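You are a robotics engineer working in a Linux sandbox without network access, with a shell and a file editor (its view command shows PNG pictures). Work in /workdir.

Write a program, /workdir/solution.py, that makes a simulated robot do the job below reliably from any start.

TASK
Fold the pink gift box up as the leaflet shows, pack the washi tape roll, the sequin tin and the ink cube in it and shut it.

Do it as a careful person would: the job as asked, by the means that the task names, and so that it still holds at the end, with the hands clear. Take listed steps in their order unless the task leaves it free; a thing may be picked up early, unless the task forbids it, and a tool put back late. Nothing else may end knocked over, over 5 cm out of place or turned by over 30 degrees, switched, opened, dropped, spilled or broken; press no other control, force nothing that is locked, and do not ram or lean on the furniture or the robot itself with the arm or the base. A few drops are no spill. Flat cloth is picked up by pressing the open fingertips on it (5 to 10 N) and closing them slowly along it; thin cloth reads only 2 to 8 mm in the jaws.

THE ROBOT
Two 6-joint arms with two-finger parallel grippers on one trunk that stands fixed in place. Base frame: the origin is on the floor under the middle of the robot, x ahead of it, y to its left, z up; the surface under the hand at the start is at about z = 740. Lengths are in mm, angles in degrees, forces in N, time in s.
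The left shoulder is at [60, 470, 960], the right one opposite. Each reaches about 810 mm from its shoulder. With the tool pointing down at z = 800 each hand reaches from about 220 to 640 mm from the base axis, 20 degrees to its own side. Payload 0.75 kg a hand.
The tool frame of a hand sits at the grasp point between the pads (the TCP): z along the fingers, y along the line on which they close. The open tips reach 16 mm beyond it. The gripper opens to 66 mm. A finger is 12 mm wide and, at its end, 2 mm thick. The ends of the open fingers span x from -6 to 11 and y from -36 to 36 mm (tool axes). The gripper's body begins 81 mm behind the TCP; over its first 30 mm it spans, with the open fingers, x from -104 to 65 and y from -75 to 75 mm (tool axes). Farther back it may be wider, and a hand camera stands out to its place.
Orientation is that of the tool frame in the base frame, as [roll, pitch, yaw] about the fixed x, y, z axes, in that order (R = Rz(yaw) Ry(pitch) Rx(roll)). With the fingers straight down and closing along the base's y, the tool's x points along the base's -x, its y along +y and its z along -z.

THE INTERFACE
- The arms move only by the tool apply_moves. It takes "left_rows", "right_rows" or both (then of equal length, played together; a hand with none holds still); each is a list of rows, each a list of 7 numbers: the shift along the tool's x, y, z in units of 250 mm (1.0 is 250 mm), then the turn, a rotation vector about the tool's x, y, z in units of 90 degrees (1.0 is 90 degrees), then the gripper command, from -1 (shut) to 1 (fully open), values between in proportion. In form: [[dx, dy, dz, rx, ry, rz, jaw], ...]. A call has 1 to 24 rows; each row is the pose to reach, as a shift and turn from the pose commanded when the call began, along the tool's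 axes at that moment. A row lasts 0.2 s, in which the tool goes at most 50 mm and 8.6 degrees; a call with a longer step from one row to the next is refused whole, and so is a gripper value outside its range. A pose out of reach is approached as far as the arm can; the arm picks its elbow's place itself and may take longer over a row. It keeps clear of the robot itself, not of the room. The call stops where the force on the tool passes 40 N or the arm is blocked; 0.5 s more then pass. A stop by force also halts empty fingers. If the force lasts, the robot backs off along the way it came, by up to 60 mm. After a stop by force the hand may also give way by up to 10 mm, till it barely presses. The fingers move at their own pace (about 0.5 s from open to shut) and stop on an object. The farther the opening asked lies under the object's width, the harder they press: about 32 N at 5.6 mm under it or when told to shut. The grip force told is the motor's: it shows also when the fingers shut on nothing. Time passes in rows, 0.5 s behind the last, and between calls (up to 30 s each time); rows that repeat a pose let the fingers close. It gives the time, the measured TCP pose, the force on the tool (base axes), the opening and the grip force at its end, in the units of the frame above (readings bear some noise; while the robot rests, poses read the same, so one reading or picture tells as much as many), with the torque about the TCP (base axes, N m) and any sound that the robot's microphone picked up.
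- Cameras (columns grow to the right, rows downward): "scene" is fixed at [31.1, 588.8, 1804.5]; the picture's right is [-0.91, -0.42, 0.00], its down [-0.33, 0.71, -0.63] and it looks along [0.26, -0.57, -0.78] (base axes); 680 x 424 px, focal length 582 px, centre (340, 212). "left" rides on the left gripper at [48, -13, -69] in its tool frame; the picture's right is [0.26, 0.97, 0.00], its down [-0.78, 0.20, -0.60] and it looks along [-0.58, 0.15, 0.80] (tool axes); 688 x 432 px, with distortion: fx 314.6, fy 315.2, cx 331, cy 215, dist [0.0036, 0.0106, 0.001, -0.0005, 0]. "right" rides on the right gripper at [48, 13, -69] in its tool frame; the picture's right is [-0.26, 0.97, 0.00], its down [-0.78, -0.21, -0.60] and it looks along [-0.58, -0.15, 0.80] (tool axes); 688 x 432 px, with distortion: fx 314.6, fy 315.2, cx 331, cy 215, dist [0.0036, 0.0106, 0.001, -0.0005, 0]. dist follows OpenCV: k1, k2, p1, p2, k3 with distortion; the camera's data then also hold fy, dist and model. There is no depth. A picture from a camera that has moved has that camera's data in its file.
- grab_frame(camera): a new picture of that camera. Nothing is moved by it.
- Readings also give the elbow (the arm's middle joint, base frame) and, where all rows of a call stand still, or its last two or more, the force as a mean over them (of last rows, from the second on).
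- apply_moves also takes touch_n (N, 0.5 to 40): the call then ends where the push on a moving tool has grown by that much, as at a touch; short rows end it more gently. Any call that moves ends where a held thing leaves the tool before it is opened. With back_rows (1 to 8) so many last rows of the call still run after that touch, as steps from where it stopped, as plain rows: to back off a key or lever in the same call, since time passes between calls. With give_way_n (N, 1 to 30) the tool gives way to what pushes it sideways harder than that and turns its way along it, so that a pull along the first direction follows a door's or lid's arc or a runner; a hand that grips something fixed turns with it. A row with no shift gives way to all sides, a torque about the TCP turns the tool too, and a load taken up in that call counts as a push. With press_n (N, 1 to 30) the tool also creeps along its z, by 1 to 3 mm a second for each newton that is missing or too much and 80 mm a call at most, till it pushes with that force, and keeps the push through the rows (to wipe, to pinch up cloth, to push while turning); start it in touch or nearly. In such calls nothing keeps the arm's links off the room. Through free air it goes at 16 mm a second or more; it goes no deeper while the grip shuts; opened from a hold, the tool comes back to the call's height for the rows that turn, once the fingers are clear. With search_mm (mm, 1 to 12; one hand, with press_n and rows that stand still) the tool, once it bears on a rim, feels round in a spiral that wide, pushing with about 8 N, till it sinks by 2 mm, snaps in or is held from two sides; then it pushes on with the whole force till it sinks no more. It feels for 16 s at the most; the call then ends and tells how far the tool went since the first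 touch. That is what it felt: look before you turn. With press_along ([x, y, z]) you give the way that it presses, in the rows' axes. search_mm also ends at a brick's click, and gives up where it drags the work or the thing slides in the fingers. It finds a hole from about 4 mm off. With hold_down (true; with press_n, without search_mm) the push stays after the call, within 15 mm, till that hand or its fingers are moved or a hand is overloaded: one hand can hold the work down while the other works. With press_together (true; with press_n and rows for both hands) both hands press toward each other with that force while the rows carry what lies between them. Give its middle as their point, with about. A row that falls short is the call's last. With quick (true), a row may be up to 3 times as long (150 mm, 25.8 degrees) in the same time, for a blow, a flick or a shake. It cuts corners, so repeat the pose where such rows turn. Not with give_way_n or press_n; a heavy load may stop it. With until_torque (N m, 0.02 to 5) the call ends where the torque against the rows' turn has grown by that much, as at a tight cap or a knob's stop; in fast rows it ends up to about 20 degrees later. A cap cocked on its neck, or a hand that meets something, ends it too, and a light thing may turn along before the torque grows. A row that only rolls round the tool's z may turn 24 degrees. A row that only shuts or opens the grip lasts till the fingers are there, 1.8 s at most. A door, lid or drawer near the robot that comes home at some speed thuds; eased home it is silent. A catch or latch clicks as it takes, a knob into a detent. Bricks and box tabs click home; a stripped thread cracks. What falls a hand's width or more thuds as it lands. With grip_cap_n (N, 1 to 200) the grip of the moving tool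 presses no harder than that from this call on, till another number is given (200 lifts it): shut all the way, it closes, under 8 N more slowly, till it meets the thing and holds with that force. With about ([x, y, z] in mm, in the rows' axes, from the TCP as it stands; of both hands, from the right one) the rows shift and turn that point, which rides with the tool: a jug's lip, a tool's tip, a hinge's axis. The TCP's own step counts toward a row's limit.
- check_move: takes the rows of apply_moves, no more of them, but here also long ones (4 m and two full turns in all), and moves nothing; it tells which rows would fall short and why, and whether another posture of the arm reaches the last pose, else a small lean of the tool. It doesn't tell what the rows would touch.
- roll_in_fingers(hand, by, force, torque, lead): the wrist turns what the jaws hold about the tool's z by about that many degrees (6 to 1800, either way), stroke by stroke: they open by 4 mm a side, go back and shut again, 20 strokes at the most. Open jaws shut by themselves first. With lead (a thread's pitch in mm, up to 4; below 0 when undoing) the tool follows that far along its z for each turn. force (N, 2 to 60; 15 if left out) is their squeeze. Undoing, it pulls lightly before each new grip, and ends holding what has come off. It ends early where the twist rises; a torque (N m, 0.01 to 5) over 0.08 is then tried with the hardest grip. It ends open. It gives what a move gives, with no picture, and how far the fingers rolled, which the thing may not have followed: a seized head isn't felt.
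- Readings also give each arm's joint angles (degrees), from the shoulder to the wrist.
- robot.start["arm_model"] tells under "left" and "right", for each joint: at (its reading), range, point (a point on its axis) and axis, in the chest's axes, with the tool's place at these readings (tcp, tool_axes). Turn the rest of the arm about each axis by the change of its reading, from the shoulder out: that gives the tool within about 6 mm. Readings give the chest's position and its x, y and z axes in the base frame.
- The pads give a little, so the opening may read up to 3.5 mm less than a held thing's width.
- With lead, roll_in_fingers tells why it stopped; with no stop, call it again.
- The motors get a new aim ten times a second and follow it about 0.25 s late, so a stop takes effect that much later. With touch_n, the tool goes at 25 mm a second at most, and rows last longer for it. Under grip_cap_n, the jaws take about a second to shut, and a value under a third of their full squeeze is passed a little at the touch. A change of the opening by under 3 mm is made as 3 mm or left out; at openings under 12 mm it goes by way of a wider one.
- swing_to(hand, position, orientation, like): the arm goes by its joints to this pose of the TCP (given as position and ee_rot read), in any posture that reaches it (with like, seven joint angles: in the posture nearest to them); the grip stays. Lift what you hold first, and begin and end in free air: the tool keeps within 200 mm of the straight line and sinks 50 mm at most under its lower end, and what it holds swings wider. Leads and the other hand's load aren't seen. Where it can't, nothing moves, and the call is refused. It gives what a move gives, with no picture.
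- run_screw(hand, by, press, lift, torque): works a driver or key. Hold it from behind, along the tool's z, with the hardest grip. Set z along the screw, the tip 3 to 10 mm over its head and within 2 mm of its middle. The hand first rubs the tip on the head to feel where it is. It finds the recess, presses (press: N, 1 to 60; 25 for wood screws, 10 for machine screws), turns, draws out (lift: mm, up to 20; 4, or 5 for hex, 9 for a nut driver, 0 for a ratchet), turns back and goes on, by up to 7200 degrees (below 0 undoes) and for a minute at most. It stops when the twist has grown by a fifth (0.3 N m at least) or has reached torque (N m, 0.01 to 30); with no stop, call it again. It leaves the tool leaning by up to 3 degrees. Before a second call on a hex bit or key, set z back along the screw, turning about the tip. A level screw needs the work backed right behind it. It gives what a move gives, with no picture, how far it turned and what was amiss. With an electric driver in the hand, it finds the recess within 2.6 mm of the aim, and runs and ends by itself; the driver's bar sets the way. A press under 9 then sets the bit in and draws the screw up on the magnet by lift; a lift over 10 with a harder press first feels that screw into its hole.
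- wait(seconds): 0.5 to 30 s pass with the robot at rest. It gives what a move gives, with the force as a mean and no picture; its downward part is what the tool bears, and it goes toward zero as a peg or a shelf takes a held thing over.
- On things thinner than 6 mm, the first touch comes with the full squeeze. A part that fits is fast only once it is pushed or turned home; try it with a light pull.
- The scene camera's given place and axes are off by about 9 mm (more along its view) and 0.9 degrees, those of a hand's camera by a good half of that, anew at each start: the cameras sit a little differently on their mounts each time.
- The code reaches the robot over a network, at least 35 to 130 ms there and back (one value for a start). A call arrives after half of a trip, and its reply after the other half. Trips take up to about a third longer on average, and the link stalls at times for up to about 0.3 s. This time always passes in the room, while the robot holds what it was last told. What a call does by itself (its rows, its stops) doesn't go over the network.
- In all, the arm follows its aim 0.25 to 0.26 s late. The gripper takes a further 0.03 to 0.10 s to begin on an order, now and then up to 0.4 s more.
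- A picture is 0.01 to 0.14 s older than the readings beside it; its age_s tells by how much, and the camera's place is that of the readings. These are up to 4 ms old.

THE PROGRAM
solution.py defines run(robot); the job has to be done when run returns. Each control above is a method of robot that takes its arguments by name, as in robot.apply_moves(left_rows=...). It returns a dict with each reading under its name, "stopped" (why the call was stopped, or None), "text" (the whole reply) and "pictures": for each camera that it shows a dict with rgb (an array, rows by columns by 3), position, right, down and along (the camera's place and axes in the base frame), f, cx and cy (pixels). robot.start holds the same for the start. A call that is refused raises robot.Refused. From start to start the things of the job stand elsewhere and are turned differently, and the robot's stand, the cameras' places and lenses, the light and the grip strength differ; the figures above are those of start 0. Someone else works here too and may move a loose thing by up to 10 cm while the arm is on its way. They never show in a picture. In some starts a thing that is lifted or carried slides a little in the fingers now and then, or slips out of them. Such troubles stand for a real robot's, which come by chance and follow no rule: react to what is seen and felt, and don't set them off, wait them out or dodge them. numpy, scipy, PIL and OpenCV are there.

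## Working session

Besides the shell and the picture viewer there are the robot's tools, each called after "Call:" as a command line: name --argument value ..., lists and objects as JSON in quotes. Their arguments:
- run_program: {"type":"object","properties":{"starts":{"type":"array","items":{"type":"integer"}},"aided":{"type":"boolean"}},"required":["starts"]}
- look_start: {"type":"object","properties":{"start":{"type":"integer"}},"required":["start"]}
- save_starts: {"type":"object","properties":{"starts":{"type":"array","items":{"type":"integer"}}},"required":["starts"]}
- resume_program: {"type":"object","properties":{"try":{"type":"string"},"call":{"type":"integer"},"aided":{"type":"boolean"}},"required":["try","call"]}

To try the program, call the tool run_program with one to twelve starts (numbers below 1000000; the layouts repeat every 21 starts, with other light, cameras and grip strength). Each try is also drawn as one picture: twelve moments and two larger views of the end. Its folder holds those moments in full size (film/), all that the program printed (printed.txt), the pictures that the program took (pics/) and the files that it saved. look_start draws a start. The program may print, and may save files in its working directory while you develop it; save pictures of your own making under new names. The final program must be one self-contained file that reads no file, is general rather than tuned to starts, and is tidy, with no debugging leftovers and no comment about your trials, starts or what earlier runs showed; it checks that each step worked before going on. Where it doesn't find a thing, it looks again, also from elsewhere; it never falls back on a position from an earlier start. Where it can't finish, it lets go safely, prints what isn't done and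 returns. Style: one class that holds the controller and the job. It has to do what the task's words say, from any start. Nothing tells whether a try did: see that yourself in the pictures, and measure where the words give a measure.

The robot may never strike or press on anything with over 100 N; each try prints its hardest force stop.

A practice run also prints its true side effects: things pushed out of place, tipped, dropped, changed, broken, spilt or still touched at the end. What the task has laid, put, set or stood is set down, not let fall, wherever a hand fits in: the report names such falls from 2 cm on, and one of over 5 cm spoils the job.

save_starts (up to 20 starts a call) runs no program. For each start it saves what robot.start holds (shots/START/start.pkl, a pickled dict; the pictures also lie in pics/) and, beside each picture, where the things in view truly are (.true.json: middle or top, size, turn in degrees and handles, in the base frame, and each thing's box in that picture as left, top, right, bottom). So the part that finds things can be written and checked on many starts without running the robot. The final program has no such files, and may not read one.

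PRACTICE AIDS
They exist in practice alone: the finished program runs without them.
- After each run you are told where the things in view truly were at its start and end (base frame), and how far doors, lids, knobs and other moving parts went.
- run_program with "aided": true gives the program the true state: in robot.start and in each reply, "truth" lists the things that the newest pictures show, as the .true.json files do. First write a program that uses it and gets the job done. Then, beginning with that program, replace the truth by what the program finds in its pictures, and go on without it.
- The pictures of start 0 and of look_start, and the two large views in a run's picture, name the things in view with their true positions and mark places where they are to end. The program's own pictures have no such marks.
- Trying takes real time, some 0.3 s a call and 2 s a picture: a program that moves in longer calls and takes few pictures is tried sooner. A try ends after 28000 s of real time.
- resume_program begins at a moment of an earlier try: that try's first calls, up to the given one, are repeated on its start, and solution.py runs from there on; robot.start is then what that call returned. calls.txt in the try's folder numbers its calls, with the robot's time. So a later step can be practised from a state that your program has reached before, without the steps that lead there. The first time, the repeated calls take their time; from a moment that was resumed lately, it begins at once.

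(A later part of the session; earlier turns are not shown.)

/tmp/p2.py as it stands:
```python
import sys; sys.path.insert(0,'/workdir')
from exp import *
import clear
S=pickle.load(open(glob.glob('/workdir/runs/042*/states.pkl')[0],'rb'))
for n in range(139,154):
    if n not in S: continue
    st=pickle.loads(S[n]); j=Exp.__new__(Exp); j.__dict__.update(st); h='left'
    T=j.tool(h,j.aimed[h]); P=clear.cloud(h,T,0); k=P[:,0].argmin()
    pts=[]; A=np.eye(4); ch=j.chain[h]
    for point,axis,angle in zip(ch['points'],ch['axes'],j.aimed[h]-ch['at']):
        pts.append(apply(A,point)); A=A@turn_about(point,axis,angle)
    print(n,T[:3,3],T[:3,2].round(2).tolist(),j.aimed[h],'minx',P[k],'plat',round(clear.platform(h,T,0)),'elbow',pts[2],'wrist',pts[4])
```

```bash
cd /workdir && sed -n 1,560p p2.py
```

```text
# ---------------------------------------------------------------- the job

# Between which x the box stands for work on its walls, and where (x, y, yaw) for the later steps.
FOR_NEAR, FOR_FAR, FOR_BOTH, FOR_ANY = (412, 442), (384, 414), (400, 428), (388, 438)
FOR_WINGS, FOR_FLAP, FOR_PACKING = (420, 30, -24), (410, 10, 0), (395, 25, -12)
RANGES = dict(side=(0, 110), ear=(-60, 120), front=(0, 100), rim=(0, 100), inner=(0, 100),
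              back=(0, 95), lid=(-10, 100), wing=(-10, 120), flap=(-10, 120))
SIDES, WINGS = ("near side", "far side"), ("near wing", "far wing")
EARS = ("near front ear", "near back ear", "far front ear", "far back ear")
FRONT, LID = ("front", "rim", "inner"), ("back", "lid")
WALLED = dict.fromkeys(SIDES + FRONT + EARS[::2], 90.0)  # the creases that the locked front wall fixes


class Failed(Exception):
    """A step of the job that could not be done."""


class GiftBoxJob:
    """Drives the two soft arms, keeps track of the box and does the job step by step."""

    def __init__(self, robot):
        self.robot = robot
        self.chain = {hand: arm_chain(robot.start, hand) for hand in HANDS}
        self.offset = {hand: np.zeros(6) for hand in HANDS}
        self.mount = dict(MOUNT)
        self.jaw = {hand: robot.start[hand + "_opening"] for hand in HANDS}
        self.stiction = {hand: STICTION.copy() for hand in HANDS}
        self.lead = {hand: np.zeros(6) for hand in HANDS}
        self.load = {hand: np.zeros(6) for hand in HANDS}
        self.q, self.aimed, self.order = {}, {}, {}
        self.box, self.angles = None, dict(FLAT)
        self.handle = None  # the left tool in the box frame, while it holds the front wall
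        self.carrying = self.locked = False
        self.eased = set()  # creases that have had their first bend
        self.packed = {}  # the things in the box, and where they stand in it
        self.tries, self.clicks = Counter(), 0
        self.read(robot.start)
        for hand in HANDS:
            self.anchor(hand)

    # ------------------------------------------------------------ the arms

    def read(self, reply):
        self.reply = reply
        self.clicks += reply.get("text", "").count("click")
        for hand in HANDS:
            R = Rotation.from_euler("xyz", reply[hand + "_ee_rot"], degrees=True).as_matrix()
            told = np.array(reply[hand + "_joint angles"])[JOINTS]
            q, miss = inverse(self.chain[hand], pose(reply[hand + "_position"], R), told)
            self.q[hand] = q if miss < 1 and np.abs(q - told).max() < 1 else told

    def wait(self, seconds):
        self.read(self.robot.wait(seconds=seconds))

    def opening(self, hand):
        return self.reply[hand + "_opening"]

    def anchor(self, hand):
        """Take the arm to be resting, with the load that is planned for it, where it is read."""
        self.aimed[hand] = self.q[hand].copy()
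        self.order[hand] = self.q[hand] + self.lead[hand] + self.strain(hand, self.q[hand], self.load[hand])

    def strain(self, hand, q, load):
        """How far the soft joints give under a force (N) and torque (N mm) at the tool."""
        return np.degrees(load @ forward(self.chain[hand], q)[1] / 1000 / STIFFNESS)

    def exerted(self, hand, q, strain):
        """The force at the tool for which the motors work when the joints give so far."""
        J = forward(self.chain[hand], q)[1] * [[1], [1], [1], [100], [100], [100]]
        return np.linalg.solve(J @ J.T + 100 * np.eye(6), J @ (np.radians(strain) * STIFFNESS * 1000))[:3]

    def tool(self, hand, q=None):
        q = self.q[hand] if q is None else q
        return forward(self.chain[hand], q + self.offset[hand])[0]

    def joints_for(self, hand, goal, near=None):
        near = self.aimed[hand] if near is None else near
        q, miss = inverse(self.chain[hand], goal, near + self.offset[hand])
        return q - self.offset[hand], miss

    def effort(self, hand, path):
        """How hard a path is to follow from the best posture for its start, and that posture."""
        q, _ = self.joints_for(hand, path[0], np.array([55, 30, 70, 0, 40, 0.0]))
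        poses = [blend(a, b, u) for a, b in zip(path, path[1:])
                 for u in np.linspace(0, 1, int(gap(a, b)[1] / 12) + 2)[1:]]
        body = hand_spheres(hand, 0)[12:]
        room = min((room_distance(apply(T, body[:, :3])) - body[:, 3]).min() for T in path)
        best = (np.inf, None)
        for flip in (0, 180, -180):
            for turn in (0, 360, -360):
                start = q * [1, 1, 1, 1, -1 if flip else 1, 1] + [0, 0, 0, flip, 0, turn - flip]
                if np.abs(start).max() > 200 or start[4] < 0:
                    continue
                start, miss = self.joints_for(hand, path[0], start)
                cost, last = 0.3 * np.abs(start - self.aimed[hand]).sum() + abs(start[3]), start
                elbow, wrist = start[2], start[4]
                for goal in poses:
                    if miss > 3:
                        break
                    following, miss = self.joints_for(hand, goal, last)
                    cost, last = cost + np.abs(following - last).sum(), following
                    elbow, wrist = min(elbow, last[2]), min(wrist, last[4])
                cost += 8 * max(50 - elbow, 0) + 15 * max(15 - wrist, 0) + 60 * max(8 - room, 0)
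                if miss <= 3 and cost < best[0]:
                    best = (cost, start)
        return best

    def choose(self, hand, choices, path_for, penalty=lambda choice: 0):
        """The choice whose path the arm follows most easily, and the posture to start in."""
        rated = [self.effort(hand, path_for(choice)) for choice in choices]
        best = np.argmin([cost + penalty(choice) for (cost, _), choice in zip(rated, choices)])
        if rated[best][1] is None:
            raise Failed(f"the {hand} hand cannot reach {path_for(choices[0])[0][:3, 3].round()}")
        return choices[best], rated[best][1]

    def posture(self, hand, *path):
        return self.choose(hand, [path], list)[1]

    def plan(self, hand, path, speed):
        """Rows along a path: joint angles, the lead against friction, the load and the opening."""
        q, lead, load, jaw = self.aimed[hand], self.lead[hand], self.load[hand], self.jaw[hand]
        steps = []
        for goal, force, opening, firm in (p if isinstance(p, Stop) else Stop(p) for p in path):
            force, opening = np.r_[force, np.zeros(6)][:6], jaw if opening is None else opening
            first, here, u, stride = q, self.tool(hand, q), 0.0, 1.0
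            while u < 1:
                v = min(1.0, u + stride)
                following, miss = ((first + (goal - first) * v, 0) if goal.ndim == 1 else
                                   self.joints_for(hand, blend(here, goal, v), q))
                distance, angle = gap(self.tool(hand, q), self.tool(hand, following))
                excess = max(distance / (0.2 * speed), angle / min(6.0, 0.08 * speed),
                             np.abs(following - q).max() / 10, abs(opening - jaw) * (v - u) / 16,
                             np.linalg.norm((force - load)[:3]) * (v - u) / 4)
                if excess > 1 and v - u > 0.004:
                    stride = (v - u) / min(excess * 1.05, 4)
                    continue
                if miss > 8 or max(distance / 40, angle / 7.5) > 1:
                    raise Failed(f"the {hand} hand cannot reach {goal[:3, 3].round()}")
                lead = np.clip(lead + 12 * (following - q), -self.stiction[hand], self.stiction[hand])
                q, u, now = following, v, load + (force - load) * v
                if firm:
                    push = -self.exerted(hand, q, lead + self.strain(hand, q, now))[2]
                    now[2] += push - np.clip(push, *firm)
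                last = steps[-1][2] if steps else self.load[hand]
                for share in np.linspace(0, 1, int(abs(now[2] - last[2]) / 6) + 2)[1:]:
                    steps.append((q, lead, last + (now - last) * share, jaw + (opening - jaw) * v))
                stride *= min(2, 0.95 / max(excess, 0.1))
            load, jaw = force, opening
        for i in range(len(steps) - 2, -1, -1):  # the gripper leaves out changes under 3 mm
            if abs(steps[i][3] - steps[i + 1][3]) < 3.2:
                steps[i] = (*steps[i][:3], steps[i + 1][3])
        return steps

    def rows(self, hand, steps):
        """The rows of one call; the arm is then taken to aim at their end."""
        def ordered(order):
            return forward(self.chain[hand], order)[0]

        base, rows = inv(ordered(self.order[hand])), []
        for q, lead, load, jaw in steps:
            self.aimed[hand], self.lead[hand], self.load[hand], self.jaw[hand] = q, lead, load, jaw
            last, wanted = self.order[hand], q + lead + self.strain(hand, q, load)
            distance, angle = gap(ordered(last), ordered(wanted))
            self.order[hand] = last + (wanted - last) / max(1, distance / 46, angle / 8)
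            step = base @ ordered(self.order[hand])
            rows.append([*step[:3, 3] / 250, *rotvec(step[:3, :3]) / 90,
                         min(jaw / 33 - 1, 1.0) if jaw >= 6 else -1.0])
        return rows

    def move(self, speed=140, jaw=None, free=True, rest=1, options=None, **paths):
        """Take one or both hands along their paths; fails where something stops them."""
        self.jaw.update(jaw or {})
        plans = {hand: self.plan(hand, path, speed) for hand, path in paths.items()}
        count, first, slips, stopped = max(map(len, plans.values())) + rest, 0, 0, None
        while first < count and not stopped:
            rows = {hand + "_rows": self.rows(hand, (plan + plan[-1:] * count)[first:min(count, first + 24)])
                    for hand, plan in plans.items()}
            try:
                self.read(self.robot.apply_moves(**rows, **(options or {})))
                stopped = self.reply["stopped"] or ("out of reach" in self.reply["text"] and "out of reach")
            except self.robot.Refused as refusal:
                stopped = str(refusal)
            slipped = re.search(r"row (\d+).*left the tool", stopped or "")
            if slipped and not self.carrying and slips < 4:
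                first, slips, stopped = first + max(int(slipped[1]) - 2, 0), slips + 1, None
                self.order.update({hand: self.q[hand].copy() for hand in plans})
            else:
                first += 24
        for hand in plans:
            if stopped:
                self.lead[hand], self.load[hand] = np.zeros(6), np.zeros(6)
            if stopped or (free and not self.load[hand].any()):
                self.anchor(hand)
        if stopped:
            raise Failed(stopped)

    def settle(self, hand, goal, within):
        """Bring a hand accurately to a pose, aiming past it where the joints stick."""
        past, last = np.zeros(3), None
        for _ in range(5):
            distance, angle = gap(self.tool(hand), goal)
            if distance < within and angle < 1:
                break
            error = (goal - self.tool(hand))[:3, 3]
            if last is not None:
                stuck = (error * last > 0) & (np.abs(error) > 0.6 * np.abs(last))
                past = np.where(stuck, np.clip(past + error, -5, 5), 0)
            last, before = error, self.lead[hand]
            self.anchor(hand)
            self.move(speed=60, free=False, **{hand: [Stop(shifted(goal, past), self.load[hand])]})
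            if not self.load[hand].any():
                turned = np.abs(self.lead[hand] - before) > 1.4 * self.stiction[hand]
                overshoot = (self.q[hand] - self.aimed[hand]) * np.sign(self.lead[hand]) * turned
                self.stiction[hand] = np.clip(self.stiction[hand] - 0.35 * overshoot, 0.3 * STICTION, 1.5 * STICTION)
                self.lead[hand] = np.clip(self.lead[hand], -self.stiction[hand], self.stiction[hand])
                self.anchor(hand)

    def spheres(self, hand, q, opening):
        """Spheres that fill out a hand and its forearm, as their middles and radii."""
        model, T, chain = hand_spheres(hand, opening), self.tool(hand, q), self.chain[hand]
        elbow = chain["points"][2]
        for i in (1, 0):
            elbow = apply(turn_about(chain["points"][i], chain["axes"][i], q[i] - chain["at"][i]), elbow)
        if self.carrying and hand == "right":
            model = np.vstack([model, (3, 0, 12, 27)])
        forearm = np.linspace(apply(T, (0, 0, -200)), elbow, 6)[1:]
        return np.vstack([apply(T, model[:, :3]), forearm]), np.r_[model[:, 3], np.full(5, 38)]

    def clearances(self, hand, postures, opening):
        """A hand's least distances, in any of the postures, from the card, the room and the other hand."""
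        other = OTHER[hand]
        theirs, sizes = self.spheres(other, self.aimed[other], self.jaw[other])
        points, radii = map(np.concatenate, zip(*(self.spheres(hand, q, opening) for q in postures)))
        card = card_distance(panel_poses(self.angles), apply(inv(self.box), points))
        room = np.minimum(room_distance(points), points[:, 2] - TABLE_Z)
        apart = (np.linalg.norm(points[:, None] - theirs, axis=2) - sizes).min(1)
        return np.array([(distance - radii).min() for distance in (card, room, apart)])

    def route(self, hand, goal, opening):
        """Postures that lead to one, clear of everything: directly, or raised at either end."""
        def raised(q, lift):
            T = self.tool(hand, q)
            inward = unit((self.chain[hand]["points"][1] - T[:3, 3]) * (1, 1, 0))
            return self.joints_for(hand, shifted(T, lift * Z + inward * max(lift - 60, 0)), q)[0]

        start, best = self.aimed[hand], (-np.inf, None)
        needed = np.minimum(self.clearances(hand, [start, goal], opening) - 3, (22, 15, 25))
        for lifts in ((0, 0), (50, 0), (0, 50), (50, 50), (110, 50), (50, 110), (110, 110), (170, 110), (170, 170)):
            way = [start, raised(start, lifts[0]), raised(goal, lifts[1]), goal]
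            postures = [q for a, b in zip(way, way[1:]) for q in np.linspace(a, b, int(np.abs(b - a).max() / 5) + 2)]
            spare = (self.clearances(hand, postures, opening) - needed).min()
            if spare > best[0]:
                best = (spare, [q for q, lift in zip(way[1:3], lifts) if lift] + [goal])
            if spare >= 0:
                break
        return best[1]

    def swing(self, hand, posture, opening, *then):
        """Take a hand through free air to a posture, and on along a path."""
        way = self.route(hand, posture, max(opening, self.opening(hand)))
        self.move(speed=175, options=FULL_GRIP, **{hand: [Stop(q, jaw=opening) for q in way]})
        if then:
            self.move(**{hand: list(then)})

    def approach(self, hand, posture, opening, goal, within=1.5):
        """Swing to a posture, go on to a pose near the work and settle there."""
        self.swing(hand, posture, opening, goal)
        self.settle(hand, goal, within)
< truncated lines 271-299 >
... look(self, hand):
        view = analyse(self.robot.grab_frame(camera=hand)["pictures"][hand])
        return dict(view, hand=hand, q=self.q[hand], opening=self.opening(hand))

    def camera(self, view):
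        if "hand" in view:
            return self.tool(view["hand"], view["q"]) @ self.mount[view["hand"]]
        return pose(view["position"], np.transpose([view["right"], view["down"], view["along"]]))

    def look_at(self, hand, target, heading, lean, distance, roll=0.0):
        """Take a picture of a point, from as near to the wanted place as the arm gets."""
        goal = viewpoint(hand, target, aim(heading, lean, roll), distance)
        shoulder = self.chain[hand]["points"][1]
        for _ in range(20):
            wrist = apply(goal, (0, 0, -200)) - shoulder
            if 300 < np.linalg.norm(wrist) < 570:
                break
            goal = shifted(goal, 10 * unit(wrist * (1, 1, 0)) * np.sign(400 - np.linalg.norm(wrist)))
        self.swing(hand, self.posture(hand, goal), 66)
        return self.look(hand)

    def survey(self):
        """Find the flat blank and calibrate both arms on pictures of it."""
        views = [analyse(picture) for picture in self.robot.start["pictures"].values()]
        for _ in range(4):
            place, match = find_blank(views, [self.camera(view) for view in views])
            self.box, views = on_table(*place) if match > 0.2 else on_table(410, 40, 0), []
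            for hand in HANDS:
                s = SIGN[hand]
                self.park(OTHER[hand])
                for heading, lean, distance, roll, y in ((50, 12, 290, 0, -30), (55, 25, 270, 70, -20),
                                                         (55, 25, 270, -70, -20), (80, 35, 220, 0, -20),
                                                         (25, 20, 200, 20, 0)):
                    target = apply(self.box, (0, y - 45 * (s < 0), 0))
                    views.append(self.look_at(hand, target, -s * heading, lean, distance, s * roll))
            if self.calibrate(views):
                return
        raise Failed("the flat box was not found")

    def calibrate(self, views):
        """Fit joint offsets, camera mounts and the blank's place to pictures; true if they all agree."""
        def adopt(x):
            for hand, part in zip(HANDS, x[:24].reshape(2, 12)):
                self.offset[hand], self.mount[hand] = part[:6], nudged(MOUNT[hand], part[6:])
            self.box = on_table(*x[24:])

        def poses(view):
            return inv(self.camera(view)) @ self.box @ flat

        def errors(x):
            adopt(x)
            return np.concatenate(
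                [softened(misses(view, poses(view), f), scale) / 2 for view, f in zip(views, found)]
                + [softened(fingers[hand](self.mount[hand]), 0.5) for hand in HANDS] + [x[:24] / spread])

        flat, fingers, x = stacked(FLAT), {}, np.zeros(27)
        spread = np.tile([0.7, 0.7, 0.7, 2.5, 2.5, 2.5, 5, 5, 5, 0.5, 0.5, 0.5], 2)
        for k, hand in enumerate(HANDS):
            x[12 * k + 6:12 * k + 9], fingers[hand] = fit_mount(hand, [v for v in views if v["hand"] == hand])
        adopt(x)
        x[24:] = find_blank(views, [self.camera(view) for view in views])[0]
        found = [lock_on(view, self.camera(view)) for view in views]
        for scale in (8, 2, 0.7, 0.7):
            x = least_squares(errors, x, max_nfev=8).x
            adopt(x)
            if scale < 1:
                found = [match_edges(view, poses(view), 4) for view in views]
        return all(np.sum(np.abs(misses(view, poses(view), f)) < 2) > 0.5 * f.sought + 10
                   for view, f in zip(views, found))

    def box_view(self, hand, heading, distance=290):
        """A picture of the box from the hand's own side."""
        s, raised = SIGN[hand], self.angles["back"] + self.angles["lid"]
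        if raised < 15:
            target = (0, 25 * s, 10)
        else:
            target = (0, -100, 30) if raised < 60 and hand == "right" else (0, 0, 30)
        if raised >= 60:
            heading, distance = heading + 10, distance + 50
        return self.look_at(hand, apply(self.box, target), place_of(self.box)[2] - s * heading, 18, distance)

    def fit(self, views, creases=()):
        """Fit the box to pictures; true if it matches them, and only then is the fit kept."""
        free = {name: RANGES[name.split()[-1]] for name in creases if not (self.locked and name in WALLED)}
        place, angles, share = fit_box(views, [self.camera(v) for v in views], place_of(self.box), self.angles, free)
        if share > 0.6:
            self.box = on_table(*place)
            self.angles = {name: float(np.clip(angles[name], *RANGES[name.split()[-1]])) for name in CREASES}
            self.angles.update(WALLED if self.locked else {})
            if self.handle is not None:
                self.handle = inv(self.box) @ self.tool("left")
        return share > 0.6

    def observe(self, creases=()):
        """Find the box's place and its creases anew; the named ones may have gone anywhere."""
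        for headings, distance in (((65, 100), 290), ((95, 60), 350), ((50, 110), 320), ((80, 80), 380)):
            hands = ("left", "right") if self.handle is None else ("right", "right")
            hands = sorted(hands, key=lambda hand: self.tool(hand)[2, 3])
            try:
                if self.fit([self.box_view(*view, distance) for view in zip(hands, headings)], creases):
                    return
            except Failed as failure:
                print(f"Trying to look at the box: {failure}.")
                self.back_off()
            creases = CREASES
        raise Failed("the box was not found again")

    def glance(self, hand):
        """Check the box's place with a hand that is still looking at it; fails if the box was moved."""
        before = self.box
        if not self.fit([self.look(hand)]) or gap(before, self.box)[0] > 12:
            raise Failed("the box has moved")

    # ------------------------------------------------------------ places on the card

    def panel(self, name, angles=None):
        return self.box @ panel_poses({**self.angles, **(angles or {})})[name]

    def crease(self, name, along, angles=None):
        """A frame on a crease: x along it, y to the panel as it lay flat, z the way it folds."""
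        parent, point, axis, _ = PANELS[name]
        return self.panel(parent, angles) @ pose(
            np.r_[point, CARD / 2] + along * np.abs(axis), np.transpose([axis, np.cross(Z, axis), Z]))

    def holding(self, C, angle, reach, slant, back, off=0.0):
        """The tool pose that holds a panel from its edge, the tips so far from the crease."""
        along = np.sign(C[:3, 0] @ back) * X
        R = tool_axes(-Y * cos(slant) - along * sin(slant), Z, along)
        return C @ pose(R=rot(X, angle)) @ finger_at(R, (0, reach + 5 * abs(sin(slant)), off))

    def touching(self, name, angles, R, spot, clear=0.0, sides=(-1, 1)):
        """The tool pose at which the shut fingers, their tips over a spot of a panel, touch its outside."""
        P = self.panel(name, angles)
        finger = finger_points(sides) @ (P[:3, :3].T @ R).T
        finger += np.r_[spot, 0] - finger[0]
        depth = finger[beyond(name, finger) <= 0, 2].max()
        return finger_at(R, apply(P, np.r_[spot, -depth - clear]))

    def on_floor(self, hand, y, lean, *places):
        """The tool, in the box frame, with its shut fingers on the floor or the flat lid; and a posture above it."""
        return self.choose(
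            hand, [finger_at(aim(-SIGN[hand] * 82, lean, SIGN[hand] * roll), (0, y, 3.5)) for roll in (90, -90)],
            lambda T: [backed(self.box @ T, 75)] + [box @ T for box in (self.box, *places)])

    def pin(self, hand, y, push=20):
        """Pin the floor to the table, and let the other hand check that the box is still in place."""
        T, posture = self.on_floor(hand, y, 30)
        T = self.box @ T
        self.approach(hand, posture, 0, backed(T, 8), 2)
        self.move(speed=50, **{hand: [T] + 3 * [Stop(T, -push * Z)] + [Stop(T, -push * Z, firm=(push, push + 3))]})
        self.glance(OTHER[hand])

    def bring(self, place):
        """Drag the box to a place in short pulls, with one hand on its floor and one on its lid."""
        def ways(box):
            return {hand: (box @ T - self.tool(hand))[:3, 3] * (1, 1, 0) for hand, T in holds.items()}

        def travels():
            return {hand: np.linalg.norm((goal @ T - self.box @ T)[:2, 3]) for hand, T in holds.items()}

        def pressed(hand, T, force=0):
            return Stop(T, force - push[hand] * Z, firm=(push[hand], push[hand] + 6))

        goal, holds, pull = on_table(*place), {}, dict.fromkeys(HANDS, 4.0)
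        for hand, y in (("left", 0), ("right", -190)):
            holds[hand], posture = self.on_floor(hand, y, 20, goal)
            self.swing(hand, posture, 0)
        push = {hand: 9 + 7 * travel / sum(travels().values()) for hand, travel in travels().items()}
        self.move(**{hand: [backed(self.box @ T, 8)] for hand, T in holds.items()})
        self.move(speed=40, rest=2, **{hand: [pressed(hand, self.box @ T, -4 * Z)._replace(firm=(15, 22))]
                                       for hand, T in holds.items()})
        holds = {hand: pose(apply(inv(self.box), self.tool(hand)[:3, 3]), T[:3, :3]) for hand, T in holds.items()}
        for _ in range(24):
            farthest = max(travels().values())
            if farthest < 4:
                break
            following = blend(self.box, goal, min(12 / farthest, 1))
            wanted, self.aimed = ways(following), dict(self.q)
            self.move(speed=40, **{hand: [pressed(hand, following @ holds[hand], unit(way) * min(
                pull[hand], 1.2 * np.linalg.norm(way) + 2))] for hand, way in wanted.items()})
            short = ways(following)
            for hand in HANDS:
                pull[hand] = np.clip(pull[hand] + 0.2 * short[hand] @ unit(wanted[hand]), 0, 12)
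            span = (following @ (holds["left"] - holds["right"]))[:3, 3]
            yaw = np.degrees(np.cross(span, short["right"] - short["left"])[2] / (span @ span))
            self.box = on_table(*place_of(following) + (0, 0, yaw))
            self.box = shifted(self.box, -sum(ways(self.box).values()) / 2)
        self.aimed = dict(self.q)
        self.move(speed=80, **{hand: [Stop(self.tool(hand), -push[hand] * Z), self.tool(hand),
                                      backed(self.tool(hand), 80)] for hand in HANDS})

    # ------------------------------------------------------------ sides, ears and front wall

    def pinch_up(self, name, tries):
        """Raise a side or the inner wall off the table between a fingertip behind its crease and one on its edge.

        The first pinch only eases the crease, so that the next one takes the edge higher up the finger.
        """
        if name == "rim":
            along, width, behind, lean, back, first, most = 0, 49.5, 5, 0, X, 36, 44
        else:
            along, width, behind, lean, back, first, most = 35, 45, 7, 20, Y, 20, 54
        start = min(self.angles[name] + (self.angles["inner"] if name == "rim" else 0), 15)
        tilt, squeeze = min(58 - start, most) if name in self.eased else first, (12, 12, 15, 10)[tries % 4]
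        C = self.crease(name, along)
        back, heel, wide = C[:3, :3].T @ self.box[:3, :3] @ back, np.array([0, -behind, CARD / 2]), width + behind

        def at(angle, out=0.0, height=0.0):
            span = rot(X, angle) @ (0, width, -CARD / 2) - heel
            slant = np.interp(angle, (30, 56), (lean, min(lean, 6)))
            R = tool_axes(np.cross(unit(span), X) * cos(slant) - np.sign(back[0]) * X * sin(slant), span, back)
            finger = (8 if lean else 3, -np.sign(R[:, 1] @ span) * np.linalg.norm(span) / 2, TIP)
            return C @ placed(R, finger, heel + (0, out, height + width * max(-sin(angle), 0)))

        def pressed(angle, push, out=0.0):
            T, force = at(angle, out), -push * C[:3, 2]
            bearing = heel + np.interp(angle, (-3, 0, 3), (wide, 0.35 * wide, 0)) * Y
            twist = np.cross(apply(C, bearing) - T[:3, 3], force) + np.clip(angle, 0, 20) * 6 * C[:3, 0]
            return Stop(T, np.r_[force, twist], firm=(push + 6, push + 12) if push > 10 else None)

        self.swing("left", self.posture("left", at(-1, 2, 60), at(0), at(tilt)), wide + 4, at(-1, 2, 7))
        self.settle("left", at(-1, 2, 4), 0.8)
        self.glance("right")
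        self.move(speed=25, left=[pressed(-1, 3, 2), pressed(0, 15, 2)])
        self.move(jaw={"left": 0}, rest=2, options={"grip_cap_n": squeeze}, left=[pressed(0, 15, 0.5)])
        C = shifted(C, (self.tool("left") - at(0))[:3, 3] * (1, 1, 0))
        for angles in np.array_split(np.linspace(1.5, tilt, int(tilt / 1.8)), int(tilt / 16)):
            self.move(speed=80, left=[pressed(a, 15, np.interp(a, (0, 30, 55), (0, 1, -2))) for a in angles])
            if self.opening("left") < width - 10:
                raise Failed("the edge slipped from the fingers")
        self.wait(4)
        self.eased.add(name)
        rest = max(0.62 * (start + tilt - 11) - start, 0)
        self.angles[name] += rest
        self.move(speed=90, left=[pressed(a, 10) for a in np.linspace(tilt, rest + 4, 4)])
        self.move(speed=90, rest=2, jaw={"left": self.opening("left") + 6}, left=[at(rest, 2, 1)])
        self.move(speed=90, left=[at(rest, 2, 8), Stop(at(max(rest - 8, 0), 0, 65), jaw=wide + 12)])

    def stand_side(self, name, width=45):
        """Take a half-raised side between the fingers and turn it past upright."""
        C, start = self.crease(name, 42), self.angles[name]
        steep = np.clip(start + 25, 68, 90)
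        depth = min((width * sin(start) - 3) / sin(steep), width - 21)
        wide = min(depth * np.tan(np.radians(steep - start)) + 22, 60)

        def around(slant, angle, opening, clear=0.0):
            turn = steep - angle
            return Stop(self.holding(C, steep, width * cos(turn) - depth, slant, Y,
                                     opening / 2 - width * sin(turn) - CARD / 2 - clear), jaw=opening)

        def held(slant, angle):
            return self.holding(C, angle, width - depth, slant, Y)

        def path_for(way):
            return [backed(around(way[0], start, wide, 9).pose, depth + 18), held(way[0], steep), held(*way)]

        (slant, top), posture = self.choose("left", [(s, top) for s in range(-8, 49, 8) for top in (120, 110)],
                                            path_for, lambda way: 3 * abs(way[0] - 8) - 15 * way[1])
        first = around(slant, start, wide, 9)
        self.approach("left", posture, wide, backed(first.pose, depth + 8))
        way = [around(slant, a, depth * np.tan(np.radians(steep - a)) + CARD) for a in np.linspace(start, steep, 4)]
        self.move(speed=50, rest=3, left=[first] + way[:-1] + [way[-1]._replace(jaw=0)])
```

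```bash
cd /workdir && for s in 22 23 24 25 27 28 29 30 31 32 33 35; do echo "== $s"; grep -A1 "pack the ink\|pack the ink cube" runs/081_start$s/trace.txt | grep packed | tail -1 | cut -c1-260; done
```

```text
== 22
   packed {'wash': array([-25.1, -22.4]), 'sequ': array([34.2, 16.5]), 'ink ': array([-31.6,  35. ])} true {'wash': array([-25.2, -27. ,  13. ]), 'sequ': array([31.3, 10.4, 13. ]), 'ink ': array([-31.7,  27.8,  13. ])}
== 23
   packed {'wash': array([-29.1, -29.9]), 'sequ': array([33.5, 17.5]), 'ink ': array([-33.1,  33.6])} true {'wash': array([-25.4, -31.1,  13. ]), 'sequ': array([32.6, 10.1, 13. ]), 'ink ': array([-29.9,  27.2,  13. ])}
== 24
   packed {'wash': array([-22.4, -23.2]), 'sequ': array([40.3, 17.3]), 'ink ': array([-28.3,  38.6])} true {'wash': array([-23.8, -27.6,  13. ]), 'sequ': array([35.6, 11.1, 13. ]), 'ink ': array([-30.6,  30.2,  13. ])}
== 25
   packed {'wash': array([-22.8, -23.3]), 'sequ': array([33.5, 11.2]), 'ink ': array([-29.2,  40.7])} true {'wash': array([-25.2, -26.1,  13. ]), 'sequ': array([35.3, 11.4, 13. ]), 'ink ': array([-30. ,  34.3,  13. ])}
== 27
   packed {'wash': array([-25.1, -24.1]), 'sequ': array([37.6, 15.4]), 'ink ': array([-33.3,  32.5])} true {'wash': array([-25.8, -29.9,  13. ]), 'sequ': array([33.6,  8.8, 13. ]), 'ink ': array([-33.1,  25.7,  13. ])}
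== 28
   packed {'wash': array([-23.1, -28.3]), 'sequ': array([31.7,  9.3]), 'ink ': array([-31.1,  34.8])} true {'wash': array([-23.1, -33.8,  13. ]), 'sequ': array([33.7,  8.3, 13. ]), 'ink ': array([-32.2,  26.6,  13. ])}
== 29
   packed {'wash': array([-25.8, -25.7]), 'sequ': array([33.7, 15.8]), 'ink ': array([-30.5,  37.7])} true {'wash': array([-26.5, -29.2,  13. ]), 'sequ': array([31.1, 12.6, 13. ]), 'ink ': array([-31.1,  31.2,  13. ])}
== 30
   packed {'wash': array([-27. , -23.1]), 'sequ': array([33.5, 15.8]), 'ink ': array([-31.6,  35.6])} true {'wash': array([-29.3, -26.2,  13. ]), 'sequ': array([34.1, 16.3, 13. ]), 'ink ': array([-34.,  28.,  13.])}
== 31
   packed {'wash': array([-25.3, -21.3]), 'sequ': array([38.2, 17.2]), 'ink ': array([-31.8,  33.2])} true {'wash': array([-27. , -25.8,  13. ]), 'sequ': array([33.6, 10.9, 13. ]), 'ink ': array([-32.5,  28.2,  13. ])}
== 32
   packed {'wash': array([-24.9, -24.9]), 'sequ': array([32.3, 12.9]), 'ink ': array([-29.6,  39.2])} true {'wash': array([-24.6, -23.8,  13. ]), 'sequ': array([33.8, 12.9, 13. ]), 'ink ': array([-31. ,  32.2,  13. ])}
== 33
   packed {'wash': array([-24.2, -23.9]), 'sequ': array([35.2, 14.5]), 'ink ': array([-31.6,  35.2])} true {'wash': array([-24. , -27.6,  13. ]), 'sequ': array([34.3, 11.1, 13. ]), 'ink ': array([-31.5,  28.1,  13. ])}
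== 35
   packed {'wash': array([-24.2, -22.9]), 'sequ': array([35.6, 18.7]), 'ink ': array([-32.7,  38.3])} true {'wash': array([-23.4, -27. ,  13. ]), 'sequ': array([34. , 13.7, 13. ]), 'ink ': array([-31.3,  30.6,  13. ])}
```

```bash
cd /workdir && sed -n 268,302p p2.py
```

```text
        """Swing to a posture, go on to a pose near the work and settle there."""
        self.swing(hand, posture, opening, goal)
        self.settle(hand, goal, within)

    def shut_on(self, hand, T, rest=4):
        self.move(rest=rest, options=FULL_GRIP, **{hand: [Stop(T, jaw=0)]})

    def withdraw(self, hand, distance=75):
        T = self.tool(hand)
        self.move(**{hand: [T, backed(T, distance)]})

    def park(self, hand):
        s = SIGN[hand]
        self.swing(hand, self.posture(hand, pose((330, s * 290, 980), aim(-s * 40, 15))), 66)

    def back_off(self):
        """After a mishap: ease off, loosen the fingers and draw the hands away from the work."""
        self.handle, self.carrying = None, False
        for hand in reversed(HANDS):
            T, opening = self.tool(hand), min(self.opening(hand) + 14, 66)
            if self.box is None or T[2, 3] > TABLE_Z + 200:
                continue
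            for way in ([backed(T, 60), shifted(backed(T, 60), 30 * Z)], [shifted(T, 60 * Z)]):
                try:
                    self.move(speed=80, options=FULL_GRIP, **{hand: [T, Stop(T, jaw=opening)] + way})
                    break
                except Failed:
                    T = self.tool(hand)

    # ------------------------------------------------------------ seeing

    def look(self, hand):
        view = analyse(self.robot.grab_frame(camera=hand)["pictures"][hand])
        return dict(view, hand=hand, q=self.q[hand], opening=self.opening(hand))
```

```bash
cd /workdir && sed -n 560,900p p2.py
```

```text
        self.move(speed=50, rest=3, left=[first] + way[:-1] + [way[-1]._replace(jaw=0)])
        self.move(speed=110, rest=12, left=[Stop(held(slant, a), -2 * Z) for a in np.linspace(steep, top, 6)])
        self.angles[name] = 0.6 * (top - 11)
        self.move(speed=110, left=[held(slant, a) for a in np.linspace(top, 76, 5)]
                  + [Stop(held(slant, 76), jaw=30), backed(held(slant, 76), depth + 35)])

    def press_side(self, name, top):
        """Push a standing side in to an angle; from nearly down on the floor it springs back upright.

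        One finger pushes; the other hooks the side's edge, so that the first cannot slide to the crease.
        """
        self.pin("right", -30)
        start, sx = self.angles[name], np.sign(PANELS[name][1][0])

        def at(R, angle, force=0.0, clear=0.0, opening=13):
            outward = R[:, 1] * np.sign(R[:, 1] @ self.box[:3, 0]) * sx
            T = self.touching(name, {name: angle}, R, (sx * 114.5, 35), clear, [np.sign(R[:, 1] @ outward)])
            return Stop(shifted(T, -outward * opening / 2), force * self.panel(name, {name: angle})[:3, 2], opening)

        R, posture = self.choose("left", [self.box[:3, :3] @ aim(-90, 30, roll) for roll in (90, -90)], lambda R: [
            shifted(at(R, start).pose, 45 * Z), at(R, start).pose, at(R, top).pose])
        first = at(R, start, 0, 10, 32)
        self.approach("left", posture, first.jaw, shifted(first.pose, 20 * Z), 2)
        self.move(speed=60, left=[first] + [
            at(R, a, np.interp(a - start, (0, 10, 60), (0, 2, 5)), 0, 13 if a > 100 else 24)
            for a in np.linspace(start, min(top, 135), 8)])
        if top > 135:
            for angle, force in zip(np.r_[np.linspace(135, top, 4)[1:], top, top], range(10, 20 + top - 155, 3)):
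                self.move(speed=40, rest=2, left=[at(R, angle, force)])
                if (at(R, top).pose - self.tool("left"))[:3, 3] @ self.panel(name, {name: top})[:3, 2] < 1:
                    break
            self.wait(5)
            self.angles.update({name: sprung_back(top) - 3, **{e: -30 for e in EARS if PANELS[e][0] == name}})
        else:
            self.settle("left", at(R, top, 0, 0, 24).pose, 1)
        last = at(R, 90, 0, 8, 32)
        self.move(speed=80, left=[at(R, a, 0, 0, 13 if a > 125 else 26) for a in np.linspace(top, 95, 6)]
                  + [last, shifted(last.pose, 45 * Z)])
        self.withdraw("right")

    def fold_ear(self, name, top):
        """Sweep an ear in with one finger and squeeze it towards its wall with the other."""
        sx, sy = np.sign(PANELS[name][3][0])
        hand = "left" if sy > 0 else "right"
        self.pin(OTHER[hand], 15 * sy)
        start, wall = self.angles[name], PANELS[name][0]

        def at(bearing, angle, force=0.0, clear=0.0):
            R = self.box[:3, :3] @ aim(np.degrees(np.arctan2(-sy * sin(bearing), -sx * cos(bearing))), 52)
            side = np.sign(R[:, 1] @ self.box[:3, 0]) * sx
            outward, opening = side * R[:, 1], np.interp(angle, (0, 50), (14, 48))
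            spot = sx * 92, sy * np.interp(angle, (-30, 0), (120, 107))
            if angle > 100:
                finger = apply(self.touching(name, {name: angle}, R, spot, 0, [-side]), finger_points([0]))
                for opening in np.arange(12, 60, 0.25):
                    other = apply(inv(self.panel(wall)), finger + opening * outward)
                    if not ((beyond(wall, other) <= 1.5) & (other[:, 2] > 0)).any():
                        break
                opening += np.interp(angle, (90, 115, 157), (5, 1, -1.5))
            push = force * self.panel(name, {name: angle})[:3, 2]
            push -= np.interp(angle, (105, 125), (0, 1)) * (push @ outward) * outward
            T = self.touching(name, {name: angle}, R, spot, clear, [-side])
            return Stop(shifted(T, outward * opening / 2), push, opening)

        def path_for(bearing):
            first = at(bearing, start, 0, 8).pose
            return [shifted(first, 65 * Z), first] + [at(bearing, a).pose for a in (20, 65, top) if a > start]

        bearing, posture = self.choose(hand, range(80, 121, 10), path_for, lambda bearing: 4 * abs(bearing - 90))
        first = at(bearing, start, 0, 8)
        self.approach(hand, posture, first.jaw, first.pose, 2)
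        for part in (np.linspace(start, 50, 8), np.linspace(60, 110, 6), np.linspace(118, top, 5)):
            if part[-1] > start:
                self.move(speed=60, **{hand: [at(bearing, a, 1 + a / 50) for a in part if a >= start]})
        self.settle(hand, at(bearing, top).pose, 1.5)
        self.wait(5)
        self.angles[name] = sprung_back(top)
        way = [at(bearing, a, f) for a, f in zip(np.linspace(top, 75, 6), np.linspace(3.5, 0, 6))]
        self.move(speed=80, **{hand: way + [shifted(way[-1].pose, 60 * Z)]})
        self.withdraw(OTHER[hand])

    def across_front(self, lean):
        return self.box[:3, :3] @ tool_axes(-Z * cos(lean) - Y * sin(lean), Y * cos(lean) - Z * sin(lean), -X)

    def under_front(self, name, angles, reach, lean, opening, force, clear=0.0):
        """The inner finger against the outside of the front or the inner wall, so far from its crease."""
        R = self.across_front(lean)
        T = self.touching(name, angles, R, (0, PANELS[name][1][1] + reach), clear)
        T = shifted(T, Z * max(0, TABLE_Z + 2 - apply(T, finger_points())[:, 2].min()))
        outward = R[:, 1] * np.sign(R[:, 1] @ self.box[:3, 1])
        return Stop(shifted(T, outward * opening / 2), force * self.panel(name, angles)[:3, 2], opening)

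    def raise_front(self):
        """Bend the front wall's own crease, pushing far from it: under the inner wall, or high on the wall itself."""
        self.pin("right", -40, 18)
        front, roll = self.angles["front"], self.angles["rim"] + self.angles["inner"]
        if front < 12:
            way = [self.under_front("inner", {"front": a, "rim": 0, "inner": roll + min(a / 4, 8)}, 28 + a / 18,
                                    np.interp(a, (30, 86), (52, 35)), 0, 0.5 + a / 45) for a in np.linspace(0, 86, 8)]
        else:
            way = [self.under_front("front", {"front": a}, 38, 52, 0, a / 30) for a in np.linspace(front, 90, 7)]
        outside = shifted(way[0].pose, self.box[:3, :3] @ (0, 26, 2))
        self.approach("left", self.posture("left", shifted(outside, 50 * Z), way[0].pose, way[-1].pose), 0, outside)
        self.move(speed=60, left=way)
        self.wait(4)
        self.angles["front"] = 48
        self.move(speed=90, left=[stop.pose for stop in way[:2:-1]] + [backed(way[3].pose, 60)])
        self.withdraw("right")

    def roll_front(self):
        """Stand the front wall up and roll the inner wall down over the ears.

        The push starts close to the inner wall's crease and wipes away from it, so that the rim bends first.
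        """
        self.pin("right", -35, 18)
        front, start, B = self.angles["front"], self.angles["rim"] + self.angles["inner"], self.box[:3, :3]

        def shape(front, roll):
            roll = max(roll, start)
            rim = np.clip(roll - np.interp(start, (10, 30, 100), (18, 30, 70)), 0, 90)
            return {"front": front, "rim": rim, "inner": roll - rim}

        def pushing(front, roll, *how):
            return self.under_front("inner", shape(front, roll), *how)

        def astride(front, roll, reach, force, spare, clear=0.0):
            angles = shape(front, roll)
            tip = apply(self.panel("inner", angles), (0, 123.3 + reach, -clear))
            local = apply(inv(self.panel("front", angles)), tip)
            R, opening = self.across_front(90 - front), local[2] + spare
            return Stop(finger_at(R, tip, -np.sign(R[:, 1] @ B[:, 1]) * opening / 2),
                        B @ (0, spare / 3 * (force > 0), -force), opening)

        if start > 60:
            outside = astride(front, start, 30, 0, 12, 14)
            rising = [astride(a, start, 30, 0, 0, 4) for a in np.linspace(front, 90, 4)]
        else:
            outside = pushing(front, start, 9, np.interp(front, (45, 90), (50, 36)), 40, 0, 10)
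            rising = [pushing(a, start + a / 10 - 4, 9, np.interp(a, (45, 90), (50, 36)), 40, a / 18 - 1.5)
                      for a in np.linspace(front, 90, 4)]
            rising += [pushing(90, *p) for p in ((start + 35, 12, 30, 42, 8), (85, 17, 18, 46, 8), (105, 24, 6, 50, 6))]
        down = [astride(90, *p) for p in ((122, 30, 4, 6), (138, 29, 4, 2), (152, 28, 3, 0))]
        self.approach("left", self.posture("left", backed(outside.pose, 50), rising[-1].pose, down[-1].pose),
                      outside.jaw, outside.pose)
        for part in [rising[:4]] + [[stop] for stop in rising[4:] + down]:
            self.move(speed=70, free=False, left=part)
        self.load["left"], self.clicks = np.zeros(6), 0
        self.anchor("left")
        self.seat_tabs()

    def on_front(self, y, z):
        return finger_at(self.across_front(0), apply(self.box, (0, y, z)))

    def press_front_home(self):
        """Go astride the standing front wall once more and seat its tabs."""
        self.pin("right", -35, 18)
        self.approach("left", self.posture("left", self.on_front(60, 90), self.on_front(60, 14)), 40,
                      self.on_front(60, 58))
        self.seat_tabs()

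    def seat_tabs(self):
        """Squeeze the inner wall against the front wall and push its tabs down into their slots."""
        at, B, pin = self.on_front, self.box[:3, :3], self.tool("right")
        self.move(speed=50, left=[Stop(at(60, 20), jaw=31), at(60, 14)])
        self.settle("left", at(60, 12), 1.5)
        self.move(speed=50, rest=6, options={"grip_cap_n": 20},
                  left=[Stop(at(62, 12), jaw=26), Stop(at(66, 12), jaw=0)])
        for push in (6, 12, 18):
            if self.opening("left") < 10.5:
                break
            self.move(speed=50, rest=3, left=[Stop(at(67, 12), B @ (0, push, 0))],
                      right=[Stop(pin, B @ (0, -0.7 * push, -22))])
        if self.opening("left") > 13:
            raise Failed("the inner wall did not close")
        self.angles.update(front=90, rim=90, inner=90)
        for push in (22, 30):
            if self.clicks < 2:
                self.move(speed=50, rest=5, left=[Stop(at(68, 12), B @ (0, 3, -push), firm=(push, push + 2))])
        self.move(speed=50, left=[at(68, 9)], right=[Stop(pin, -18 * Z)])
        self.move(speed=80, options=FULL_GRIP, left=[Stop(at(66, 12), jaw=24), at(66, 58)])
        if self.clicks < 2:
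            self.move(speed=80, left=[Stop(at(66, 56), jaw=0)])
            self.settle("left", at(66, 54), 1.5)
            self.move(speed=50, rest=3, left=[at(66, 50), Stop(at(66, 49), -10 * Z, firm=(14, 18))])
        self.move(left=[at(66, 54), at(66, 90)])
        self.withdraw("right")

    # ------------------------------------------------------------ back wall, wings and flap

    def take_front(self):
        """Take the box by its double front wall with the left hand."""
        T = self.box @ finger_at(tool_axes(X * sin(38) - Z * cos(38), Y, -X), (0, 68, 20))
        above = shifted(T, 34 * Z)
        self.approach("left", self.posture("left", shifted(T, 80 * Z), T), 32, above)
        self.move(speed=70, left=[T])
        self.settle("left", T, 1.5)
        self.shut_on("left", T)
        if not 4 < self.opening("left") < 14:
            raise Failed("the front wall was missed")
        self.handle = inv(self.box) @ self.tool("left")

    def let_go_of_front(self):
        T = self.box @ self.handle
        self.handle = None
        self.move(speed=90, left=[T, Stop(T, jaw=26), shifted(T, 70 * Z)])

    def slide_to(self, place):
        """Slide the box by its front wall to a place and hold it down there."""
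        if self.handle is None:
            self.take_front()
        goal = on_table(*place)
        self.move(speed=60, left=[blend(self.box, goal, u) @ self.handle for u in np.linspace(0, 1, 5)])
        self.box = goal
        self.settle("left", goal @ self.handle, 1.5)
        self.move(left=[Stop(goal @ self.handle, -12 * Z)])
        if self.opening("left") < 4:
            raise Failed("the front wall slipped from the fingers")

    def raise_back(self):
        """Tip the box till its lid can be taken, set it down again and lift the back wall upright."""
        goal, shares = on_table(410, 0, 0), np.linspace(0, 1, 16)

        def tipped(angle):
            return self.box @ turn_about(np.array([0, 73, 0.0]), X, -angle)

        def held(slant, box, back, lid, flap, out=0.0):
            C = self.crease("flap", -10, {"back": back, "lid": lid})
            return backed(box @ inv(self.box) @ self.holding(C, flap, 13, slant, -X), out)

        slant, posture = self.choose("right", range(0, 41, 10), lambda s: [
            held(s, tipped(15), -3, 0, 17, 60), held(s, tipped(15), -3, 0, 17), held(s, goal, 91, 22, -13)])
        first = held(slant, tipped(15), -3, 0, 17)
        self.move(speed=60, left=[tipped(15 * u) @ self.handle for u in shares[::5]])
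        self.approach("right", posture, 50, first, 2)
        self.shut_on("right", first, 3)
        self.move(left=[tipped(15 - 15 * u) @ self.handle for u in shares],
                  right=[held(slant, tipped(15 - 15 * u), 28 * u - 3, 10 * u, 17 - 14 * u) for u in shares])
        places = [blend(self.box, goal, u) for u in shares]
        self.move(left=[Stop(box @ self.handle, -4 * Z) for box in places],
                  right=[held(slant, box, 25 + 45 * u, 10 + 4 * u, 3 - 8 * u) for box, u in zip(places, shares)])
        self.box = goal
        self.angles.update(back=44, lid=8)
        self.slide_to(place_of(goal))
        self.move(speed=110, right=[held(slant, goal, 70 + 21 * u, 14 + 8 * u, -5 - 8 * u) for u in shares[::5]])
        self.wait(5)
        self.move(speed=110, right=[held(slant, goal, 91 - 43 * u, 22 - 16 * u, 13 * u - 13) for u in shares[::3]]
                  + [Stop(held(slant, goal, 48, 6, 0), jaw=40), held(slant, goal, 48, 6, 0, 55)])

    def turn_leaf(self, name, along, reach, back, slants, top, give=0):
        """Take a wing or the flap of the raised lid and turn it in, while the lid's creases give way so far."""
        start, rest = self.angles[name], sprung_back(top)

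        def held(slant, angle, out=0.0):
            share = np.clip((angle - rest) / (top - rest), 0, 1)
            C = self.crease(name, along, {crease: self.angles[crease] - give * share for crease in LID})
            return backed(self.holding(C, angle, reach, slant, back), out)

        slant, posture = self.choose("right", slants, lambda s: [held(s, start, 55)] + [
            held(s, a) for a in np.linspace(start, top, 6)])
        self.approach("right", posture, 30, held(slant, start))
        self.shut_on("right", held(slant, start), 3)
        for part in np.array_split(np.linspace(start, top, 16), 2):
            self.move(speed=110, right=[held(slant, a) for a in part])
        self.wait(5)
        self.angles[name] = rest
        self.move(speed=110, right=[held(slant, a) for a in np.linspace(top, rest, 6)]
                  + [Stop(held(slant, rest), jaw=22), held(slant, rest, 60)])

    def overbend_wing(self, name, top, width=37):
        """Hold a standing wing between its edge and its crease and turn it so far that it springs back upright."""
        C, start, rest = self.crease(name, -205), self.angles[name], sprung_back(top)

        def held(angle, out=0.0):
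            return backed(self.holding(C, angle - 95, -11, 68, -Y, width / 2 - 1), out)

        self.approach("right", self.posture("right", held(start, 55), held(start), held(top)), width + 22, held(start))
        self.move(rest=5, options={"grip_cap_n": 14}, right=[Stop(held(start), jaw=0)])
        for part in np.array_split(np.linspace(start, top, 12), 3):
            if self.opening("right") < width - 12:
                raise Failed("the wing slipped from the fingers")
            self.move(speed=90, right=[held(a) for a in part])
        self.wait(5)
        self.angles[name] = rest
        self.move(speed=90, right=[held(a) for a in np.linspace(top, rest, 5)])
        self.move(right=[Stop(held(rest), jaw=width + 22), held(rest, 55)], jaw={"right": width})

    # ------------------------------------------------------------ packing

    def spot_thing(self, view, name):
        """Where a picture shows a thing standing: its place, and whether that is in the box."""
        for level in (CARD, 0.0):
            place = find_thing(view, self.camera(view), THINGS[name], level)
            if place is not None:
                x, y, _ = apply(inv(self.box), np.r_[place[:2], TABLE_Z])
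                if (abs(x) < 78 and abs(y) < 68) == (level > 0):
                    return place, level > 0
        return None, False

    def search(self, name):
        """Look over the table, and then into the box, for a thing; gives its place and the picture."""
        for x, y, heading, distance in ((430, -320, 85, 330), (330, -320, 85, 280), (570, -310, 30, 280),
                                        (300, -190, 70, 350), (540, -170, 45, 350), (430, -440, -50, 350),
                                        (*self.box[:2, 3], 60, 300), (540, 40, 55, 350), (300, 40, 75, 350)):
            view = self.look_at("right", np.array([x, y, TABLE_Z + 10]), heading, 12, distance)
            place, _ = self.spot_thing(view, name)
            if place is not None:
                return place, view
        raise Failed(f"the {name} was not found")

    def crowding(self, view, place, heading):
        """The share of the open fingers' landing places that a picture shows to be taken."""
        spots = [(x, side * y, 10) for x in (-8, 0, 8) for y in (30, 37, 44) for side in (-1, 1)]
        pixels = project(view, apply(inv(self.camera(view)) @ on_table(*place[:2], heading), spots))
        return np.mean((sample(np.ptp(view["colour"], axis=2), pixels) > 0.25) * (sample(view["shown"], pixels) > 0.5))

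    def free_spot(self, name):
        """The thing's own spot on the floor, or the nearest one that leaves room for it and the fingers."""
        thing = THINGS[name]
        spots = np.array([thing.spot] + [(x, y) for x in range(-34, 35, 4) for y in range(-24, 33, 4)], float)
        room = np.full(len(spots), 4.0)
        for other, there in self.packed.items():
            for x, radius in ((0, thing.width / 2), (thing.width / 2 + 8, 8), (-thing.width / 2 - 8, 8)):
                apart = np.linalg.norm(spots + (x, 0) - there, axis=1) - radius - THINGS[other].width / 2
                room = np.minimum(room, apart)
        return spots[np.argmax(room - 0.01 * np.linalg.norm(spots - thing.spot, axis=1))]

    def pack(self, name):
        """Take a thing from the table and set it down on the box's floor."""
        thing, spot = THINGS[name], self.free_spot(name)
        self.park("left")
        place, view = self.search(name)

        def grasp(heading, lean):
            return finger_at(aim(heading, lean), apply(on_table(*place[:2], heading), (2, 0, 6)))

        def laid(lean):
            return self.box @ finger_at(aim(90, lean), np.r_[spot, CARD + 6] + 2 * Y)

        def path_for(way):
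            T, L = grasp(*way), laid(way[1])
            return [backed(T, 55), T, shifted(T, 150 * Z), shifted(L, 120 * Z), L]
```

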